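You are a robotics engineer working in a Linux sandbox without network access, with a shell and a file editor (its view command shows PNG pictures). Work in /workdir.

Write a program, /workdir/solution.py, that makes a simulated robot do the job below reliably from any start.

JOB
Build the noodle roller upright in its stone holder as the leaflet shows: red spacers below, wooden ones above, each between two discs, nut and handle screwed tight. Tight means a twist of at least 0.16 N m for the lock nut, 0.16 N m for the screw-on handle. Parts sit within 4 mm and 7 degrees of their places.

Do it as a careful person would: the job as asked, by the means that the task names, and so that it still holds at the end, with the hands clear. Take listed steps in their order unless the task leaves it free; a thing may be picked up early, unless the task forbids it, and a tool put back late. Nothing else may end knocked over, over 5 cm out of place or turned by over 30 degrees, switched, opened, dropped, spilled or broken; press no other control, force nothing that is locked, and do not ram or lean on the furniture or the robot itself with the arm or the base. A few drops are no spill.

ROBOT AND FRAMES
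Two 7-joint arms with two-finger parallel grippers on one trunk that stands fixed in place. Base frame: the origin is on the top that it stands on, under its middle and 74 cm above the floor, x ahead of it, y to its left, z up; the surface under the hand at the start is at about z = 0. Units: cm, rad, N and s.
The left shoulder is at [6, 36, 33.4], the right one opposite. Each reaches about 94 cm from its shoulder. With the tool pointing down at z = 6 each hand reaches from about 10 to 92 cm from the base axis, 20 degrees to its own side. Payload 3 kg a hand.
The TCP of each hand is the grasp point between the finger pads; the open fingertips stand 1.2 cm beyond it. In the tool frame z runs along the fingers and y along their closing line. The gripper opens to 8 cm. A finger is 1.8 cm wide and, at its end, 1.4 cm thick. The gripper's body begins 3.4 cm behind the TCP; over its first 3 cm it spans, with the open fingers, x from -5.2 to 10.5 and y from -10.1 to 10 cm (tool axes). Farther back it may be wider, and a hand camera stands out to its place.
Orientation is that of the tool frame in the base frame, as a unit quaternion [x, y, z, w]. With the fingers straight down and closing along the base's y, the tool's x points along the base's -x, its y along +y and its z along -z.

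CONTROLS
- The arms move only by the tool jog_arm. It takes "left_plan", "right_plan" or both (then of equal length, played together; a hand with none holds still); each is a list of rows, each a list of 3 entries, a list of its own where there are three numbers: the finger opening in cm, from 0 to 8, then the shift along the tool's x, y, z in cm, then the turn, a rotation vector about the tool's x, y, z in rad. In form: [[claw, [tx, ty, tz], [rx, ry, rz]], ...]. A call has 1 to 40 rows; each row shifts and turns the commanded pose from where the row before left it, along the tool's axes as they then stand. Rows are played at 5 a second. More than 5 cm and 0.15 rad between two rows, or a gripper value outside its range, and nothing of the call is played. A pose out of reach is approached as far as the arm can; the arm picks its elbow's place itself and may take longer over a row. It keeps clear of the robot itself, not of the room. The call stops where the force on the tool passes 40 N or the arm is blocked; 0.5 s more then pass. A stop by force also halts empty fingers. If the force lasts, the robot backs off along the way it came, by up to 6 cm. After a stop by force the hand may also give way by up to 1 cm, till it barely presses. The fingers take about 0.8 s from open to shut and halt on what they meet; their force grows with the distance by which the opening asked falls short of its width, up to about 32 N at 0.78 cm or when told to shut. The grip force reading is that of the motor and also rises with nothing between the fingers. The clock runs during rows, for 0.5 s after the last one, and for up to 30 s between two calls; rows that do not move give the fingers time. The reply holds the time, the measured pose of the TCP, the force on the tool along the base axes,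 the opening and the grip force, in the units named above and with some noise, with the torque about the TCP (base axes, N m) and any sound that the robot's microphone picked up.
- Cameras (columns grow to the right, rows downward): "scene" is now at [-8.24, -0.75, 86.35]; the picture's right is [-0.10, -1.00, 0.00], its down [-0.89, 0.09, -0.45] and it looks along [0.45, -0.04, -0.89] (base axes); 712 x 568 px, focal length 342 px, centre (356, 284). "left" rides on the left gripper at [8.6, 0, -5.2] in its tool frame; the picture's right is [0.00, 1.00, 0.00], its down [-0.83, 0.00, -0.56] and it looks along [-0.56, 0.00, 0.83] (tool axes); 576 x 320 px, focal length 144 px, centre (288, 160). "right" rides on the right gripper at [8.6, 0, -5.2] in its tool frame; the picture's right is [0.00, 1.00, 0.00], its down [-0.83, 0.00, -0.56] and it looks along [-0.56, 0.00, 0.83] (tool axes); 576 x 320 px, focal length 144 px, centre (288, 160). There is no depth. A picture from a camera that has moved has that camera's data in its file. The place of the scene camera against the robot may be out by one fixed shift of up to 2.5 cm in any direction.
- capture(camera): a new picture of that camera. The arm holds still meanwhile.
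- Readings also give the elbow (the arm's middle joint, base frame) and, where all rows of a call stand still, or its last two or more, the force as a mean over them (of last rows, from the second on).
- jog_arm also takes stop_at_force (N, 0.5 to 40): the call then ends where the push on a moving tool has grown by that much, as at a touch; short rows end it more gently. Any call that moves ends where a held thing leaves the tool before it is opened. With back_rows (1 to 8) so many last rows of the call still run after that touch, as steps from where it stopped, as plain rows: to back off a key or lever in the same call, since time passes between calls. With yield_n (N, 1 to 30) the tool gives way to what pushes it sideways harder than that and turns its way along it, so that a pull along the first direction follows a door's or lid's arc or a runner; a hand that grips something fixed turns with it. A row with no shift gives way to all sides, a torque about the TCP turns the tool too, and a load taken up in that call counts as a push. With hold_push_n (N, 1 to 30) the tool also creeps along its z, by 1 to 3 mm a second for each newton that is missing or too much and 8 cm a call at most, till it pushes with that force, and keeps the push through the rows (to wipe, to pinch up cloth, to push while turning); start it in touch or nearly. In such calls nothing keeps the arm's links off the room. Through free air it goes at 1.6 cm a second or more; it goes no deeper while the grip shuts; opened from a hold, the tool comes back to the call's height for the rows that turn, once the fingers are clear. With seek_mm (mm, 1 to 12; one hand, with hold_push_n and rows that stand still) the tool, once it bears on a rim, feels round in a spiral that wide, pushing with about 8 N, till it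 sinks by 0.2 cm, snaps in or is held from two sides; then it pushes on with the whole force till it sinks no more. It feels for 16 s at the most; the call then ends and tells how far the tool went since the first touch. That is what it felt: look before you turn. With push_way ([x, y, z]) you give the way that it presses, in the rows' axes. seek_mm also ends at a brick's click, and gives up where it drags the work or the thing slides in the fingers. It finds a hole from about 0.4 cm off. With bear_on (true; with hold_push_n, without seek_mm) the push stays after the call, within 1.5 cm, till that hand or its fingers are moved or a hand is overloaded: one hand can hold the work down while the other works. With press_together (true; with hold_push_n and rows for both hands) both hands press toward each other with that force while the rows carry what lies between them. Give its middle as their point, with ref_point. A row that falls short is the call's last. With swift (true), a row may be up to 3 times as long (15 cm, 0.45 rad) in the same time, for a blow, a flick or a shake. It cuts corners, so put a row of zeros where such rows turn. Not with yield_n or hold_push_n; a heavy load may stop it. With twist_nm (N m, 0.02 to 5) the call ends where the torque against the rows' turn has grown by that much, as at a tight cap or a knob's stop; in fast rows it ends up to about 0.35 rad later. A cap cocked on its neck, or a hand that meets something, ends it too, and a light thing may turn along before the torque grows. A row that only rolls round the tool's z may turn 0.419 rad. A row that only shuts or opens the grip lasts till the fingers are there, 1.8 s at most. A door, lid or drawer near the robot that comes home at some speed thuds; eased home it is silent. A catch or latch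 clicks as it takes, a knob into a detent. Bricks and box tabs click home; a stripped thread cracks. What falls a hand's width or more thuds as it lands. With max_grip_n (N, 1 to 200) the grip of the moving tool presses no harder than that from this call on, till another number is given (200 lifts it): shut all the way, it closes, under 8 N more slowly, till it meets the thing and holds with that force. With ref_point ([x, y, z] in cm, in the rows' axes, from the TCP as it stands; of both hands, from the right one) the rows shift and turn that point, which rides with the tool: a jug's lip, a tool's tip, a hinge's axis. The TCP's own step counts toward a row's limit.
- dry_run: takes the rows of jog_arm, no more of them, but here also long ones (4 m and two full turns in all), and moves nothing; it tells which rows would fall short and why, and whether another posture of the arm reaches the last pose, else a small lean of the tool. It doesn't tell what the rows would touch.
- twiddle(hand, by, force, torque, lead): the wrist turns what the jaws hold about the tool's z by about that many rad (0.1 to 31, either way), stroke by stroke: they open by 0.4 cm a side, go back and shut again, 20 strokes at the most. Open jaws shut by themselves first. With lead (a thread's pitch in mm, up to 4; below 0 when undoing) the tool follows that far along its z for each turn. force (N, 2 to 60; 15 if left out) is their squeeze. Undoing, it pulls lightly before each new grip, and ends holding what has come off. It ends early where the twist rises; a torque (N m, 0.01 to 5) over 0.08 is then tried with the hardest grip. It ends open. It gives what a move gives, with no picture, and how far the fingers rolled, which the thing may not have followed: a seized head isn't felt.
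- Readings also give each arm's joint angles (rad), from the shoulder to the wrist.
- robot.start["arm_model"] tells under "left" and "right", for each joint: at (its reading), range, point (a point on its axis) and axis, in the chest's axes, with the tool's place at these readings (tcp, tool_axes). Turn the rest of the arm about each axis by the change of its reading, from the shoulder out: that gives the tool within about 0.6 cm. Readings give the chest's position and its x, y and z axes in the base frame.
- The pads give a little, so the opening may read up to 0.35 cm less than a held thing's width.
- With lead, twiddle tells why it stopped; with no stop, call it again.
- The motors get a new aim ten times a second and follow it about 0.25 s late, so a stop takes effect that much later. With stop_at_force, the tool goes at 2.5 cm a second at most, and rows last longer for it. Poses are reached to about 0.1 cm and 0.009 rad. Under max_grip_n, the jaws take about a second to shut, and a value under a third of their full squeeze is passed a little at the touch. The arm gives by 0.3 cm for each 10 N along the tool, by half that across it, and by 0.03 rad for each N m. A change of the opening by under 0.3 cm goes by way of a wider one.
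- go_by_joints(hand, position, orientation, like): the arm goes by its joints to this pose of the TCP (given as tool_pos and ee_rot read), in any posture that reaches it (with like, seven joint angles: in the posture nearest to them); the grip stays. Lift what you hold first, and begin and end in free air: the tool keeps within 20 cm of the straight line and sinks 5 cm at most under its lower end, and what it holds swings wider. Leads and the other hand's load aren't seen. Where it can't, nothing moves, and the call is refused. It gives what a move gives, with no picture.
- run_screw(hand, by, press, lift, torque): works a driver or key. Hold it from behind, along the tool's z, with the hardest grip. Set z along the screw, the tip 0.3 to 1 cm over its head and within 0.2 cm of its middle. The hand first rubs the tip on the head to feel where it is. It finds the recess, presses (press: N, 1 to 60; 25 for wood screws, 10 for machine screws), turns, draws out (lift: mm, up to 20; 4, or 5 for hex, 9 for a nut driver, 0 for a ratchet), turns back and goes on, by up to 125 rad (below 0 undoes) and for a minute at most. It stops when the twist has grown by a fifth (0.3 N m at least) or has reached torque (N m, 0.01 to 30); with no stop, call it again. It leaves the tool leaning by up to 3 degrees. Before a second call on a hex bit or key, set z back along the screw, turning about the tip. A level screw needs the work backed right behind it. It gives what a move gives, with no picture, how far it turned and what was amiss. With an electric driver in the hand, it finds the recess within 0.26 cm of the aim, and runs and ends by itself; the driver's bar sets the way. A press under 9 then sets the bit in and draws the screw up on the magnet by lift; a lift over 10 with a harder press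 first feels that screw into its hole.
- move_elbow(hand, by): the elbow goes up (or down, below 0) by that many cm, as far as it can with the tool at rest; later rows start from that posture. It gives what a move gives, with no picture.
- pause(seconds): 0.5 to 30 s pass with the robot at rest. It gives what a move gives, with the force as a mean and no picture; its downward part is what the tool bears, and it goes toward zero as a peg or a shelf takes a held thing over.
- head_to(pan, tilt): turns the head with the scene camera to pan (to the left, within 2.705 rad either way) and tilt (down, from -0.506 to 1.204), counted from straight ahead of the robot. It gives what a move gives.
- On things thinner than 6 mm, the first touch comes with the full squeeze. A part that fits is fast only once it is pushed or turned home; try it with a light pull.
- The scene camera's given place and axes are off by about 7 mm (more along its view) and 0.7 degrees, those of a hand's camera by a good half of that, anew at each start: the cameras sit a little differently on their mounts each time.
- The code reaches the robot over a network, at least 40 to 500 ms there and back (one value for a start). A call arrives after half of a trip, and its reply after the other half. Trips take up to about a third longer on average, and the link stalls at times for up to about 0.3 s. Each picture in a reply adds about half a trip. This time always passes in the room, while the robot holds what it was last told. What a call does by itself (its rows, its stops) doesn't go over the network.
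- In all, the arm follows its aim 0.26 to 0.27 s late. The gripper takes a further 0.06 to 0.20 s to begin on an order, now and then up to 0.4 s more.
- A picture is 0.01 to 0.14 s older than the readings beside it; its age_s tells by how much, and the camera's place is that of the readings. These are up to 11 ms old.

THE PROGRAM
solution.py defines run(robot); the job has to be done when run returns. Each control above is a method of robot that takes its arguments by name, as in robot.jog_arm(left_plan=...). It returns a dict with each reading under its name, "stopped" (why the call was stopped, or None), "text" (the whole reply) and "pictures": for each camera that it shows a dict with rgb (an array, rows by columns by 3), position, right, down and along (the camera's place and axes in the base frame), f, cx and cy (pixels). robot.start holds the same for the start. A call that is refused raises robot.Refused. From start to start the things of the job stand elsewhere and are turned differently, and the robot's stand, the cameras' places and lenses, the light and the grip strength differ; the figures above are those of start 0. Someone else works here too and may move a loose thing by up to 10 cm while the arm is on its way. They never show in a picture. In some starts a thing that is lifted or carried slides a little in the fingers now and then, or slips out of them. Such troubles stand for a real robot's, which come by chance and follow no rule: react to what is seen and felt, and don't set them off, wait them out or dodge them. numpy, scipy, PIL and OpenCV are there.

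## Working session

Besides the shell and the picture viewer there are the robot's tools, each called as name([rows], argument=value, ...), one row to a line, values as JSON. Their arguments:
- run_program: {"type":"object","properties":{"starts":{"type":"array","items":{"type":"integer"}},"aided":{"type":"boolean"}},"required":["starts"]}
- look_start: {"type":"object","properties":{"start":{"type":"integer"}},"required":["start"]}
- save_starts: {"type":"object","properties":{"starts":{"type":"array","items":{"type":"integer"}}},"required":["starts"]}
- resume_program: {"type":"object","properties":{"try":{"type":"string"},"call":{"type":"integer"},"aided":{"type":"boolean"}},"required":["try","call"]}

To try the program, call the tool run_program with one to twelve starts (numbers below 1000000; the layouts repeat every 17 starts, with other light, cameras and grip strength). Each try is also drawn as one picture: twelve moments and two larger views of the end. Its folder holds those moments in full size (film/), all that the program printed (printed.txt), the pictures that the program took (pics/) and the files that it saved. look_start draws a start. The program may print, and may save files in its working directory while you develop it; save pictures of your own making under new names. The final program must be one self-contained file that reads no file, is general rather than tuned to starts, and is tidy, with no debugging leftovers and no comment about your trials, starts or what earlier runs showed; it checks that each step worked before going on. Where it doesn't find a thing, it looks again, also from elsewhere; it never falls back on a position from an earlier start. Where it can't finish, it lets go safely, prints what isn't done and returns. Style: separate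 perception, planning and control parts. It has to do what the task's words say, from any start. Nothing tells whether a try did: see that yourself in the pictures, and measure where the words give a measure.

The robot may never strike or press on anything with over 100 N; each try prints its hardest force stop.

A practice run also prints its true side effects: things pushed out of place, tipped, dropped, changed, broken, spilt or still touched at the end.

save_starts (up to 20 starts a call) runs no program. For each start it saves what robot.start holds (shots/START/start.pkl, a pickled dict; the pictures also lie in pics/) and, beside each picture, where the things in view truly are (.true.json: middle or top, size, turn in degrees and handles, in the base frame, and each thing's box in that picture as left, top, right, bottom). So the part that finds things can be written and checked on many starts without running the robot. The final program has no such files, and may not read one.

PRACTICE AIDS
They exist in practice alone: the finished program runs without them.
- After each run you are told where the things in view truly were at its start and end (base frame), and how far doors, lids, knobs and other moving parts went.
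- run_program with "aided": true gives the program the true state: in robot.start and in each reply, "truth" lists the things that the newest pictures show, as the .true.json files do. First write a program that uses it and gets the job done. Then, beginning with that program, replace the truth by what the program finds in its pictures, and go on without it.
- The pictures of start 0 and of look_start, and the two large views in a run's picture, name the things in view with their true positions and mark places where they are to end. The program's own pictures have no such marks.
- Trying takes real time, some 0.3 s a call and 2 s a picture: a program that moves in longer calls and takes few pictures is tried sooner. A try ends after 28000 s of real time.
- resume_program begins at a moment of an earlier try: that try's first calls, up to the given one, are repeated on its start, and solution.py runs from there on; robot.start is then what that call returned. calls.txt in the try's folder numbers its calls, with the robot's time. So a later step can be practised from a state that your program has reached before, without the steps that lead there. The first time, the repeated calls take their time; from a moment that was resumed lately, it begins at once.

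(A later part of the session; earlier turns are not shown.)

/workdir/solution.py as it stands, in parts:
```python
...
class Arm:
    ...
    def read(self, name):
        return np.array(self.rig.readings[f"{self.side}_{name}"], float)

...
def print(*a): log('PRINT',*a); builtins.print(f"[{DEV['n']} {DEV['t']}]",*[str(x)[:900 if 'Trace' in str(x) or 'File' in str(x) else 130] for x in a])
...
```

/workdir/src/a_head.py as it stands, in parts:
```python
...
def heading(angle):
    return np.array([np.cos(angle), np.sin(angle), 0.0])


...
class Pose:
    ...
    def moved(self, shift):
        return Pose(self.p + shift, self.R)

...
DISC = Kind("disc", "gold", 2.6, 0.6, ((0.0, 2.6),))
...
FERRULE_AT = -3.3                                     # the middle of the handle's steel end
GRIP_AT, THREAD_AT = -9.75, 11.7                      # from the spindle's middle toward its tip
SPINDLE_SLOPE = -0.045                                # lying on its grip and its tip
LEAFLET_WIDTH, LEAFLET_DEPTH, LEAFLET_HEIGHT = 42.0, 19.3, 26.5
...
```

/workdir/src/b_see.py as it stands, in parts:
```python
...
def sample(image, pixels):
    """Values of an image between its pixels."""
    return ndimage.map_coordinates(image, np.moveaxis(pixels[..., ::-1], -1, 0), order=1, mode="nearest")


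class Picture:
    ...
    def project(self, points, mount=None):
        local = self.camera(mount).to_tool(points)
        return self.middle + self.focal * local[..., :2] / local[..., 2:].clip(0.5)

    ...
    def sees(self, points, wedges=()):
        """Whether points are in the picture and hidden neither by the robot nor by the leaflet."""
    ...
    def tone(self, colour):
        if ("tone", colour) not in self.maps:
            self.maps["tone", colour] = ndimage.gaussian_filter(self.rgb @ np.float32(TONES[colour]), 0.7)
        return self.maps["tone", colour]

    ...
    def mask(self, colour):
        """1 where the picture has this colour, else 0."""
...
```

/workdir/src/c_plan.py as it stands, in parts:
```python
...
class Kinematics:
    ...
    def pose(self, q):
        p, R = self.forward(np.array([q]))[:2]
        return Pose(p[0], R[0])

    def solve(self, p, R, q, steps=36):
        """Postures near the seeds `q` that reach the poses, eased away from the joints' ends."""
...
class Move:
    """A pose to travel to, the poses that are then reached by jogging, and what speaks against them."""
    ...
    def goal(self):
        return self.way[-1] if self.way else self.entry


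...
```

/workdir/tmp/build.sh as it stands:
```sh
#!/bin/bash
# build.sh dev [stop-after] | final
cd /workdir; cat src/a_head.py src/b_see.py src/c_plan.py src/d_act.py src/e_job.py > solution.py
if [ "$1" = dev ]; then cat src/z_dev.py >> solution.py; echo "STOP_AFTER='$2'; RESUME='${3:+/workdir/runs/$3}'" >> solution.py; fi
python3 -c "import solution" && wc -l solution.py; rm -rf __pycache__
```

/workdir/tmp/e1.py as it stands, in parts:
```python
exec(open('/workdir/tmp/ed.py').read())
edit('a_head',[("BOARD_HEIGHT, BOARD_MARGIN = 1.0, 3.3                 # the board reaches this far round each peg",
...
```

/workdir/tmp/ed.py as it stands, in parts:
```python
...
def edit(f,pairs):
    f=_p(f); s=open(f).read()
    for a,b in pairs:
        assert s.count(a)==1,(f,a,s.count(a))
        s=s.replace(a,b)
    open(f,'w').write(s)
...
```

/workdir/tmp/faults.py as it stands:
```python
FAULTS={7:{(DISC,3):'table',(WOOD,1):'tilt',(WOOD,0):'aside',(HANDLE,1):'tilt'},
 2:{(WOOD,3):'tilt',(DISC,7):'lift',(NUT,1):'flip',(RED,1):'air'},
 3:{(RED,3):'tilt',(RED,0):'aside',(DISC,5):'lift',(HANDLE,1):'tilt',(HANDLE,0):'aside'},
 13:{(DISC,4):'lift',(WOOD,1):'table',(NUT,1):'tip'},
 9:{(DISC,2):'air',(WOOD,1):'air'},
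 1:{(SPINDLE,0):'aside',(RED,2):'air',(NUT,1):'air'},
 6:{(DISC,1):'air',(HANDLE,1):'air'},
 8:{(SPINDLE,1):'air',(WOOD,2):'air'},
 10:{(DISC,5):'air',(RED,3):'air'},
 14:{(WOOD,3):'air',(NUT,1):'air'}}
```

```bash
cd /workdir; cat src/e_job.py
```

```text
# ======================================================================================
# The job
# ======================================================================================

ATTEMPTS = 8
VIEWS = ((np.pi, 29.0), (-np.pi / 2, 20.0), (0.0, 24.0), (np.pi / 2, 19.0))    # yaw and distance
TRIALS = ((0, 0), (0, 0), (0.22, 0), (-0.22, 0), (0, 0.22), (0, -0.22), (0.45, 0), (-0.45, 0),
          (0.3, 0.3), (-0.3, 0.3), (0.3, -0.3), (-0.3, -0.3))                  # offsets over a hole
CRAMPED = 3.5               # a grasp that costs more than this leaves the hand little room
SHORT_SLIDE = 3.5           # a part may slide this far to its seat by itself
PAD_REACH = 1.1             # a part that has slid farther across the pads is taken anew
WRIST_START, STROKE = 0.8, np.pi
SNUG, TIGHT, ENOUGH = 0.1, 0.28, 0.2                                           # twists in N m


class Job:
    def __init__(self, robot):
        self.rig, self.layout = Rig(robot), Layout()
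        self.left, self.right = self.rig.arms
        self.taken_at = None        # the pose in which the last part was taken
        self.steadying = False      # whether the right hand holds the spindle
        self.tours = 0              # how often the hands have looked around

    def steps(self):
        """What is to be done, in order."""
        return ([("finding the parts", self.first_look), ("standing the spindle in the holder", self.stand_spindle)]
                + [(f"part {number} of the stack ({kind.name})", lambda kind=kind: self.stack(kind))
                   for number, kind in enumerate(STACK, 1)]
                + [(f"screwing the {kind.name} tight", lambda kind=kind: self.screw_on(kind)) for kind in (NUT, HANDLE)]
                + [("the last check", self.finish)])

    def attempt(self, name, step):
        """Does a step; after a setback it looks at everything again and starts over."""
        for attempt in range(ATTEMPTS):
            try:
                if attempt:
                    self.look_around()
                step()
                return True
            except (Setback, self.rig.robot.Refused) as setback:
                print(f"Setback in {name}: {setback}")
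        return False

    @property
    def room(self):
        return room_of(self.layout)

    # ---- Looking

    def rest(self, arm):
        arm.reach(rest_moves(arm.side), self.room, "its rest")

    def first_look(self):
        if self.layout.holder is None:
            for arm in self.rig.arms:
                arm.shift(max(38 - arm.pose.p[2], 0) * UP)
            self.look_around()
        if self.layout.missing():
            raise Setback("not seen: " + ", ".join(kind.name for kind in self.layout.missing()))
        self.layout.pegs = [Thing(PEG, np.r_[thing.centre[:2], PEG.length / 2])
                            for thing in self.layout.parts(DISC)]

    def look_around(self):
        """Clears the hands, looks from both rests and then from several sides, other ones each time.
        The views also trim the cameras' mounts."""
        layout, swing = self.layout, (0.0, 0.6, -0.6)[self.tours % 3]
        self.tours += 1
        self.clear_hands()
        for arm in self.rig.arms:
            self.rest(arm)
        overview, pictures = self.rig.look("scene", np.zeros(6)), []
        if not layout.survey(overview, [arm.look() for arm in self.rig.arms]):
            raise Setback("the leaflet or the holder is not to be seen")
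        for arm, sign in zip(self.rig.arms, (1, -1)):
            own = [thing.centre for thing in layout.loose if sign * (thing.centre[1] - layout.holder.centre[1]) > 0]
            spot = np.mean(own + [layout.holder.centre + 14 * sign * EY] * 3, 0)
            for yaw, distance in VIEWS:
                if arm.travel(view_moves(spot, yaw + swing, distance, self.room), self.room):
                    pictures.append(arm.look())
            self.rest(arm)
            pictures.append(arm.look())
        if layout.tip is None:
            layout.survey(overview, pictures)
            marks = [thing for thing in layout.loose if thing.upright and thing.kind in (DISC, RED, WOOD)]
            calibrate(marks + [layout.holder], pictures, [layout.leaflet])
        layout.survey(overview, pictures)

    # ---- Taking and putting back

    def approach(self, kind, moves, arms):
        """Brings the first of the arms that gets there over one of the grasps; returns it and the move."""
        for arm in arms if moves else ():
            if self.layout.disturbed(arm.look()):
                raise Setback("a part is no longer where it was")
            arm.grip(opening_for(kind), 1)
            move = arm.travel(moves, self.room)
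            if move:
                return arm, move
            self.rest(arm)
        return None

    def fetch(self, kind, arms):
        """Lifts a loose part of this kind with one of the arms, and returns that arm. A part that lies
        where the hand has little room, or where only another arm gets to it, is first moved aside."""
        layout = self.layout
        for last in (False, False, False, True):
            moves = grasp_moves(layout, layout.parts(kind))
            helpers = [arm for arm in self.rig.arms if arm not in arms and not self.steadying]
            if found := self.approach(kind, [move for move in moves if move.cost < CRAMPED], arms):
                return self.lift(*found)
            if not last and (found := self.approach(kind, clearing_moves(layout, kind), arms + helpers)):
                self.move_aside(*found)
            elif found := self.approach(kind, moves, arms):
                return self.lift(*found)
            elif found := self.approach(kind, moves, helpers):
                self.move_aside(*found)
            else:
                break
        raise Setback(f"no {kind.name} is within reach")

    def take(self, arm, move):
        """Looks at the part once more, goes down round it and closes the fingers; returns it in tool axes."""
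        layout, name, planned = self.layout, move.thing.kind.name, move.way[0]
        if arm.pose.p[2] > planned.p[2] + HOVER + 1 and arm.feel((planned.p[2] + HOVER - arm.aim.p[2]) * UP):
            raise Setback(f"something is in the way above the {name}")
        picture = arm.look()
        thing = find_near(move.thing, [picture], layout.wedges(), layout.others(move.thing))
        if thing is None or np.linalg.norm(thing.centre - move.thing.centre) > 1.5 or layout.disturbed(picture):
            raise Setback(f"the {name} or a part beside it is no longer where it was")
        swing = turn_vector(turn_onto(move.thing.axis, thing.axis))
        goal = planned.moved(thing.centre - move.thing.centre).turned(swing, thing.centre)
        if arm.line(Pose(np.r_[goal.p[:2], arm.aim.p[2]], goal.R)) or arm.feel(goal.p - arm.aim.p, 6.0):
            if arm.pose.p[2] - FINGERTIP > thing.centre[2] - (0.0 if thing.upright else 0.4):
                raise Setback(f"the fingers did not get round the {name}")
            goal = Pose(np.r_[goal.p[:2], arm.pose.p[2]], goal.R)        # they stand on the table or the board
        arm.settle(np.zeros(3), goal.p, 0.12)
        self.taken_at = arm.pose
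        arm.grip(0.0)
        layout.loose.remove(move.thing)
        return thing.carried(self.taken_at.inverse())

    def lift(self, arm, move):
        part = self.take(arm, move)
        arm.check_width(part.kind)
        arm.held = squared(part, not move.thing.upright)
        arm.shift(HOVER * UP, 1.8)
        return arm

    def move_aside(self, arm, move):
        """Draws the spindle over the table, or carries another part to a free spot, and looks again."""
        arm.held = self.take(arm, move)
        if arm.held.kind is SPINDLE:
            arm.feel(move.goal.p - move.way[0].p + 0.2 * UP, 8.0)
            self.let_go(arm, arm.aim.moved(-0.2 * UP))
        else:
            arm.shift(HOVER * UP, 1.8)
            self.put_down(arm)
        self.look_around()

    def put_down(self, arm):
        """Sets the spindle back where it lay, any other part on a free spot."""
        kind = arm.held.kind
        if kind is SPINDLE:
            self.layout.tip = None
            moves = [Move(self.taken_at.moved(rise * UP), [self.taken_at], 0.1 * rise) for rise in (HOVER, 2 * HOVER)]
        else:
            moves = setting_moves(self.layout, arm.held, self.taken_at)
        self.let_go(arm, arm.reach(moves, self.room, f"put the {kind.name} down").goal)

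    def let_go(self, arm, pose):
        """Lowers the held part to where it rests in this pose, and leaves it there. A disc feels for its peg."""
        part = arm.held.carried(pose)
        arm.feel(pose.p - 0.4 * UP - arm.aim.p, 4.0)
        for offset in TRIALS[1:6] if part.kind is DISC else ():
            if arm.pose.p[2] > pose.p[2] + 0.2:
                arm.shift(0.3 * UP)
                arm.settle(np.zeros(3), pose.p + (*offset, 0.8))
                arm.feel(-1.2 * UP, 4.0)
        arm.shift(0.05 * UP)
        self.layout.loose.append(part)
        arm.release(opening_for(part.kind))
        arm.shift(HOVER * UP)

    def back_off(self, arm):
        """Draws a hand that is near something away from it."""
        if self.room.hand_gap([arm.pose], arm.hand())[0] < 3 or arm.pose.p[2] < 6:
            level_tool = abs(arm.pose.R[2, 2]) < 0.7 and not arm.held
            arm.feel(WAY_OUT * (-unit(arm.pose.R[:, 2] * (1, 1, 0)) if level_tool else UP), 15.0)

    def open_up(self, arm):
        """Opens a hand that carries nothing, and draws it away."""
        self.steadying = self.steadying and arm is not self.right
        if not arm.held:
            arm.grip(max(arm.claw, 4.8), 3)
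        self.back_off(arm)

    def clear_hands(self):
        """Leaves both hands open, empty and away from things."""
        for arm in self.rig.arms:
            self.open_up(arm)
        for arm in self.rig.arms:
            if arm.held:
                self.rest(arm.other)
                self.put_down(arm)

    # ---- The spindle

    def stand_spindle(self):
        if self.layout.tip is None:
            self.insert_spindle(self.fetch(SPINDLE, self.rig.arms))
        self.sight_tip(self.left)

    def insert_spindle(self, arm):
        layout = self.layout
        mouth = layout.holder.centre + HOLDER.length / 2 * UP
        moves = upright_moves(arm.held, mouth, 4.0, HOLDER.length - BORE_FLOOR)
        arm.reach(clear_moves(moves, self.room, hand_balls(arm.width), 0.5), self.room, "the holder")
        self.sight_spindle(arm)
        mouth = layout.holder.centre + HOLDER.length / 2 * UP
        layout.tip = np.r_[mouth[:2], TIP_HEIGHT]     # should it slip now, it may end up standing
        held = arm.held.carried(arm.pose)
        arm.line(arm.aim.turned(turn_vector(turn_onto(held.axis, UP)), held.foot))
        for offset in TRIALS[1:]:
            arm.settle(arm.held.foot, mouth + 1.6 * np.r_[offset, 0] + 0.8 * UP)
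            arm.feel((BORE_FLOOR - mouth[2] - 1.6) * UP, 6.0)
            if arm.held.carried(arm.pose).foot[2] < BORE_FLOOR + 1.0:
                break
            arm.shift(1.0 * UP)
        else:
            raise Setback("the spindle does not go into the holder")
        layout.tip = np.r_[arm.held.carried(arm.pose).centre[:2], TIP_HEIGHT]
        arm.release(4.0)
        self.back_off(arm)
        self.rest(arm)

    def sight_spindle(self, arm):
        """Has the other hand's camera look at the holder and at the grip that hangs over it."""
        layout, watcher, pictures = self.layout, arm.other, []
        sign = 1 if watcher is self.right else -1
        for bearing in (sign * 0.75, sign * 1.85):
            if watcher.travel(view_moves(layout.holder.centre + 6 * UP, bearing, 27.0, self.room, 0.4), self.room):
                pictures.append(watcher.look())
        self.rest(watcher)
        held = arm.held.carried(arm.pose)
        grip = locate(held.piece(GRIP, GRIP_AT), pictures, np.diag([1.2, 1.2, 0.5]))
        holder = locate(layout.holder, pictures, level(0.4))
        if grip is None or holder is None:
            raise Setback("the holder or the spindle's grip is not where it should be")
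        pinch = held.centre + ((arm.pose.p - held.centre) @ held.axis) * held.axis
        axis = unit(pinch - grip.centre)
        layout.holder = holder
        arm.held = Thing(SPINDLE, grip.centre - GRIP_AT * axis, axis).carried(arm.pose.inverse())

    def sight_tip(self, arm):
        """Finds the standing spindle's tip from above, from two sides."""
        layout, pictures = self.layout, []
        for yaw in (-np.pi / 2, np.pi):
            if arm.travel(view_moves(layout.tip, yaw, 13.5, self.room), self.room):
                pictures.append(arm.look())
        self.rest(arm)
        tip = find_tip(layout, pictures, 0.8)
        if tip is None:
            layout.tip = None
            raise Setback("the spindle does not stand in the holder")
        layout.tip = tip

    # ---- Discs and spacers

    def sight_load(self, arm, missed):
        """Looks past the held part at the tip, and at how the part sits in the fingers. The picture
        cannot tell a slide across the fingers from one along them: for all but a disc that takes a touch."""
        layout, kind = self.layout, arm.held.kind
        arm.settle(arm.held.foot, layout.tip + LOOK_HEIGHT * UP + arm.aim.R @ looking_shift(arm.held), 0.5)
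        picture, pose = arm.look(), arm.pose
        tip = find_tip(layout, [picture], 0.25)
        if tip is None:
            raise Setback("the spindle's tip is not where it was")
        layout.tip = tip if np.linalg.norm(tip - layout.tip) > 0.2 else (tip + layout.tip) / 2
        if kind is DISC or missed and kind is not HANDLE:
            seen = find_held(arm.held, pose, picture)
            if seen and (missed or np.linalg.norm(seen.centre - arm.held.centre) > 0.3):
                arm.held = seen
            if abs(seen.centre[0]) > PAD_REACH if seen else missed:
                raise Setback(f"the {kind.name} has slid in the fingers")
        arm.check_width(kind)

    def slide_on(self, arm, depth, enough, lower=False):
        """Brings the held part down over the tip by `depth` at most; returns by how much, once that is `enough`.
        A part that comes down on the tip tells by that how deep it hangs in the fingers."""
        layout, kind = self.layout, arm.held.kind
        moves = threading_moves(arm.held, layout.tip, depth)
        move = arm.reach(lowering_moves(layout, arm.held, moves) if lower else moves, self.room, "the spindle's tip")
        sideways = move.entry.R[:, 1]
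        for number, offset in enumerate(TRIALS):
            heights = [0.9, -depth]
            if number < 2:
                self.sight_load(arm, missed=number > 0)
                heights.insert(0, LOOK_HEIGHT)
            over = layout.tip + offset[0] * np.cross(UP, sideways) + offset[1] * sideways
            for height, next_height in zip(heights, heights[1:]):
                arm.settle(arm.held.foot, over + height * UP, 0.3 if height == LOOK_HEIGHT else 0.06)
                if arm.feel((next_height - height) * UP, 4.0):
                    break
            sunk = layout.tip[2] - arm.held.carried(arm.pose).foot[2]
            if sunk > enough:
                return sunk
            if sunk < -0.15:
                arm.held = arm.held.at(arm.held.centre + sunk * arm.held.axis)
            arm.shift(0.9 * UP)
        raise Setback(f"the {kind.name} does not go over the tip")

    def lower(self, arm):
        """Takes a part down the spindle to its seat. The tip would meet a hand that points down, so the
        hand first swings round the part, which the spindle keeps level between lightly closed fingers."""
        pivot = arm.pose.to_base(pinch_of(arm.held))
        held, arm.held = arm.held.carried(arm.pose), None
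        arm.grip(0.0, 2, LIGHT_GRIP)
        for _ in range(3):
            if not arm.follow(swing_poses(arm.aim, pivot, 10), rate=0.08, stop_at_force=15.0):
                break
        goal = arm.aim.moved((self.layout.stack_top() + LET_GO - held.foot[2]) * UP)
        for _ in range(4):
            if not arm.line(goal, 0.5, stop_at_force=12.0) or arm.pose.apart(goal) < 1.5:
                break
            if not arm.claw and arm.width < 2 * held.kind.radius - 0.8:
                arm.grip(1.9, 3)            # the step under the thread has pushed it up: now it rides on the fingers
                goal = goal.moved(0.6 * UP)
            arm.shift(0.4 * UP)

    def lies_on_stack(self, kind):
        """Looks from either side whether a part of this kind is the stack's top."""
        layout = self.layout
        for arm, yaw in zip(self.rig.arms, (-np.pi / 2, np.pi / 2)):
            moves = view_moves(np.r_[layout.tip[:2], layout.stack_top()], yaw, 20.0, self.room, 0.3)
            seen = arm.travel(moves, self.room) and layout.shows_on_top(arm.look(), kind)
            self.rest(arm)
            if seen:
                return True
        return False

    def stack(self, kind):
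        """Adds a part to the stack, unless one that is gone from the table has already fallen onto it."""
        layout = self.layout
        if layout.missing()[kind] and self.lies_on_stack(kind):
            return layout.mounted.append(kind)
        sides = [thing.centre[1] - layout.holder.centre[1] for thing in layout.parts(kind)]
        arms = self.rig.arms[::1 if sides and np.median(sides) > -6 else -1]
        arm = self.fetch(kind, arms)
        taken = arm.held.carried(self.taken_at)
        if kind is DISC and not (taken.level and taken.centre[2] > PEG_HEIGHT - 0.2):
            self.put_down(arm)          # on a peg the fingers get a deeper hold of it
            self.rest(arm)
            arm = self.fetch(kind, arms)
        depth = 1.5 + kind.length / 2
        deep = TIP_HEIGHT - depth - layout.stack_top() > SHORT_SLIDE
        self.slide_on(arm, depth, 1.1, deep)
        if deep:
            self.lower(arm)
        arm.release(opening_for(kind))
        self.back_off(arm)
        if not layout.shows_on_top(arm.look(), kind):
            raise Setback(f"the {kind.name} does not show on top of the stack")
        self.rest(arm)
        layout.mounted.append(kind)

    # ---- Nut and handle

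    def steady(self):
        """The right hand takes the spindle's grip so that it cannot turn along."""
        arm = self.right
        arm.grip(5.0, 1)
        move = arm.reach(steadying_moves(self.layout), self.room, "the spindle's grip")
        way = unit(move.goal.p - move.entry.p)
        if arm.feel(move.goal.p - 2 * way - arm.aim.p):
            raise Setback("the hand met something beside the holder")
        arm.settle(np.zeros(3), move.goal.p - 2 * way)
        if arm.feel(2 * way, 4.0):
            raise Setback("the hand met something beside the spindle's grip")
        arm.settle(np.zeros(3), move.goal.p, 0.1)
        arm.grip(0.0)
        arm.check_width(GRIP)
        self.steadying = True

    def turn_over(self):
        """The right hand takes the left hand's part by its other end and puts it down."""
        giver, taker = self.rig.arms
        giver.shift(WAY_OUT * UP)
        self.open_up(taker)
        self.rest(taker)
        giver.reach(offering_moves(giver.held), self.room, "the other hand")
        part = giver.held.carried(giver.pose)
        taker.reach(accepting_moves(part, giver.pose), self.room, "the other hand")
        middle = (FINGERTIP + 0.18 - part.kind.length / 2) * UP
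        for short in (2.5, 0.0):
            goal = part.centre - short * part.axis
            if taker.feel(goal - taker.pose.to_base(middle)):
                raise Setback("the hands do not get to each other")
            taker.settle(middle, goal, 0.1)
        taker.grip(0.0)
        taker.check_width(part.kind)
        taker.held = Thing(part.kind, middle, -UP)
        giver.release(opening_for(part.kind))
        giver.shift(1.5 * HOVER * part.axis)
        self.rest(giver)
        self.put_down(taker)
        self.rest(taker)

    def put_on_thread(self, kind):
        """Sets a part on the start of the thread. The nut's thread takes from one end only, and
        its ends look alike: a nut that slips past the thread is turned over."""
        arm, depth = self.left, TIP_HEIGHT - (SEATS[kind] + TRAVEL - kind.length / 2)
        for _ in range(3):
            self.fetch(kind, [arm])
            if not self.steadying:
                self.rest(arm)
                self.steady()
            if self.slide_on(arm, depth + 0.75, 0.6 * depth) < depth + 0.45 or kind is not NUT:
                arm.release(opening_for(kind))
                return self.back_off(arm)
            self.turn_over()
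        raise Setback(f"the {kind.name} does not take the thread")

    def feel_height(self, arm, kind):
        """Touches the top of the part on the thread from above; returns how far it is over its seat."""
        arm.grip(1.9 if kind is NUT else 0.5)
        touching = np.r_[self.layout.tip[:2], SEATS[kind] + kind.length / 2 + FINGERTIP]
        arm.settle(np.zeros(3), touching + (TRAVEL + 1.2) * UP, 0.12)
        arm.feel(-(TRAVEL + 2.0) * UP, 4.0)
        height = arm.pose.p[2] - touching[2]
        arm.shift(0.5 * UP)
        return height

    def screw_on(self, kind):
        layout, arm = self.layout, self.left
        if kind not in layout.mounted and not layout.missing()[kind]:
            self.put_on_thread(kind)
        layout.mounted += [kind] * (kind not in layout.mounted)
        if not self.steadying:
            self.steady()
        poses = [Pose(np.r_[layout.tip[:2], SEATS[kind] + kind.length / 2], pointing_down(yaw)) for yaw in YAWS]
        arm.reach([Move(pose.moved(HOVER * UP), [pose]) for pose in poses], self.room, f"the {kind.name}", WRIST_START)
        height = self.feel_height(arm, kind)
        if height < -0.5:
            layout.mounted.remove(kind)
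            raise Setback(f"the {kind.name} does not sit on the thread")
        self.screw_down(arm, Thing(kind, np.r_[layout.tip[:2], SEATS[kind] + min(height, TRAVEL + 0.1)]))
        if self.feel_height(arm, kind) > 0.4:
            raise Setback(f"the {kind.name} is tight above its seat")
        arm.shift(HOVER * UP)
        self.rest(arm)

    def screw_down(self, arm, part):
        """Turns the part on the thread, stroke by stroke, until it is home and tight."""
        kind, lead = part.kind, PITCH * STROKE / (2 * np.pi)
        above = 2.0 if kind is HANDLE else 0.85
        arm.grip(opening_for(kind))
        if arm.feel(part.centre + above * UP - arm.aim.p):
            raise Setback(f"the fingers met something beside the {kind.name}")
        for _ in range(int((part.centre[2] - SEATS[kind]) / lead) + 8):
            arm.settle(above * UP, part.centre, 0.12)
            arm.grip(0.0)
            arm.check_width(kind)
            start, advance = arm.aim, np.clip(part.centre[2] - SEATS[kind], 0.0, lead)
            snug = arm.roll(STROKE, advance, twist_nm=SNUG)
            part.centre = part.centre - advance * UP
            tight = snug and self.tighten(arm)
            arm.grip(4.0, 2)
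            if tight:
                arm.shift((kind.length / 2 + FINGERTIP + TRAVEL + 1.2 - above) * UP)
                return
            turned = turn_vector(start.R.T @ arm.aim.R @ turn(-STROKE / 2 * UP))[2] + STROKE / 2
            arm.roll(-turned, rate=0.4)
        raise Setback(f"the {kind.name} does not come tight")

    def tighten(self, arm):
        """Turns on in small steps until the twist is well over what is asked; tells whether it got there.
        Weak fingers slip before that, and then the highest twist that they kept up for a while counts."""
        twists = []
        for _ in range(12):
            arm.roll(0.05, rate=0.025, still=5)
            twists.append(arm.read("wrist_torque")[2])
            if len(twists) > 1 and np.mean(twists[-2:]) > TIGHT:
                return True
        return np.convolve(twists, np.ones(3) / 3, "valid").max() > ENOUGH

    def finish(self):
        """Lets go and looks whether the roller stands upright by itself."""
        layout, arm = self.layout, self.left
        self.clear_hands()
        self.rest(self.right)
        handle = Thing(HANDLE, np.r_[layout.tip[:2], SEATS[HANDLE]])
        arm.reach(view_moves(handle.centre, -np.pi / 2, 20.0, self.room, 0.3), self.room, "a view of the roller")
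        handle = locate(handle, [arm.look()], level(0.5))
        self.rest(arm)
        if handle is None or np.linalg.norm((handle.centre - layout.holder.centre)[:2]) > 1.5:
            raise Setback("the handle is not to be seen over the holder")


def run(robot):
    job = Job(robot)
    steps = job.steps()
    for number, (name, step) in enumerate(steps):
        if not job.attempt(name, step):
            job.attempt("letting go", job.clear_hands)
            print("Not done: " + "; ".join(name for name, _ in steps[number:]))
            return
    print("The roller stands in its holder, with the nut and the handle tight.")
```

```bash
cd /workdir; mkdir -p tmp/src_025; cp src/*.py tmp/src_025/; tmp/build.sh final; awk 'length>120{print FILENAME":"FNR": "length": "$0}' src/[a-e]_*.py; python3 - <<'E'
import ast,re,collections
s=open('solution.py').read(); t=ast.parse(s)
names=set()
for n in ast.walk(t):
    if isinstance(n,(ast.FunctionDef,ast.ClassDef)): names.add(n.name)
for n in t.body:
    if isinstance(n,ast.Assign):
        for x in ast.walk(n.targets[0]):
            if isinstance(x,ast.Name): names.add(x.id)
    if isinstance(n,(ast.Import,ast.ImportFrom)):
        for a in n.names: names.add(a.asname or a.name)
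for n in ast.walk(t):
    if isinstance(n,ast.Attribute) and isinstance(n.ctx,ast.Store): names.add(n.attr)
for n in sorted(names):
    if len(re.findall(r'\b'+n+r'\b',s))<2: print('unused',n)
for f in ast.walk(t):
    if isinstance(f,ast.FunctionDef):
        st=collections.Counter(); ld=collections.Counter()
        for x in ast.walk(f):
            if isinstance(x,ast.Name): (st if isinstance(x.ctx,ast.Store) else ld)[x.id]+=1
        for a in f.args.args: st[a.arg]+=1
        for k in st:
            if not ld[k] and k not in('_','self'): print('unused local',f.name,k)
E
```

```text
2035 solution.py
src/b_see.py:396: 121:         inner, outer = (np.array([sample(picture.tone("glaring gold"), picture.project(trials[:, None, :3] + r * spokes))
src/b_see.py:446: 122:     edges += [(np.arange(2, 14, 1.5)[:, None] * rise + LEAFLET_WIDTH / 2 * side, -side, side) for side in (along, -along)]
src/b_see.py:450: 121:             on, off = (sample(picture.mask("paper"), picture.project(feet[:, None] + line + band * way)) for way in ways)
src/c_plan.py:208: 126:             ends, there = self.kin.solve(np.array([goal.p for goal in goals]), np.array([goal.R for goal in goals]), ends, 12)
src/c_plan.py:530: 127:         moves += [Move(pose.moved(-back * heading(bearing)), [pose], 0.8 * abs(bearing - 1.5) + 0.1 * back) for back in (6, 9)]
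unused THREAD_AT
```

```bash
cd /workdir; cat tmp/ed.py; python3 - <<'E'
exec(open('/workdir/tmp/ed.py').read())
edit('a_head',[("GRIP_AT, THREAD_AT = -9.75, 11.7                      # from the spindle's middle toward its tip",
"GRIP_AT = -9.75                                       # from the spindle's middle toward its tip")])
edit('b_see',[('''        inner, outer = (np.array([sample(picture.tone("glaring gold"), picture.project(trials[:, None, :3] + r * spokes))
                                  for picture in pictures]) for r in (DISC.radius - 0.25, DISC.radius + 0.25))
''','''        rings = [trials[:, None, :3] + (DISC.radius + side) * spokes for side in (-0.25, 0.25)]
        inner, outer = (np.array([sample(picture.tone("glaring gold"), picture.project(ring)) for picture in pictures])
                        for ring in rings)
'''),
('''    edges += [(np.arange(2, 14, 1.5)[:, None] * rise + LEAFLET_WIDTH / 2 * side, -side, side) for side in (along, -along)]
''','''    edges += [(np.arange(2, 14, 1.5)[:, None] * rise + LEAFLET_WIDTH / 2 * side, -side, side)
              for side in (along, -along)]
'''),
('''            on, off = (sample(picture.mask("paper"), picture.project(feet[:, None] + line + band * way)) for way in ways)
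            seen = picture.sees(feet[:, None] + line)
''','''            points = feet[:, None] + line
            on, off = (sample(picture.mask("paper"), picture.project(points + band * way)) for way in ways)
            seen = picture.sees(points)
''')])
edit('c_plan',[('''            ends, there = self.kin.solve(np.array([goal.p for goal in goals]), np.array([goal.R for goal in goals]), ends, 12)
''','''            p, R = np.array([goal.p for goal in goals]), np.array([goal.R for goal in goals])
            ends, there = self.kin.solve(p, R, before, 12)
'''),
('''        moves += [Move(pose.moved(-back * heading(bearing)), [pose], 0.8 * abs(bearing - 1.5) + 0.1 * back) for back in (6, 9)]
''','''        moves += [Move(pose.moved(-back * heading(bearing)), [pose], 0.8 * abs(bearing - 1.5) + 0.1 * back)
                  for back in (6, 9)]
''')])
E
echo 'FAULTS={}' > tmp/faults.py; tmp/build.sh dev ""
```

```text
import os
def _p(f): return f if os.path.exists(f) else f'/workdir/src/{f}.py'
def edit(f,pairs):
    f=_p(f); s=open(f).read()
    for a,b in pairs:
        assert s.count(a)==1,(f,a,s.count(a))
        s=s.replace(a,b)
    open(f,'w').write(s)
def between(f,a,b,new):
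    f=_p(f); s=open(f).read(); i=s.index(a); j=s.index(b,i); open(f,'w').write(s[:i]+new+s[j:])
2178 solution.py
```

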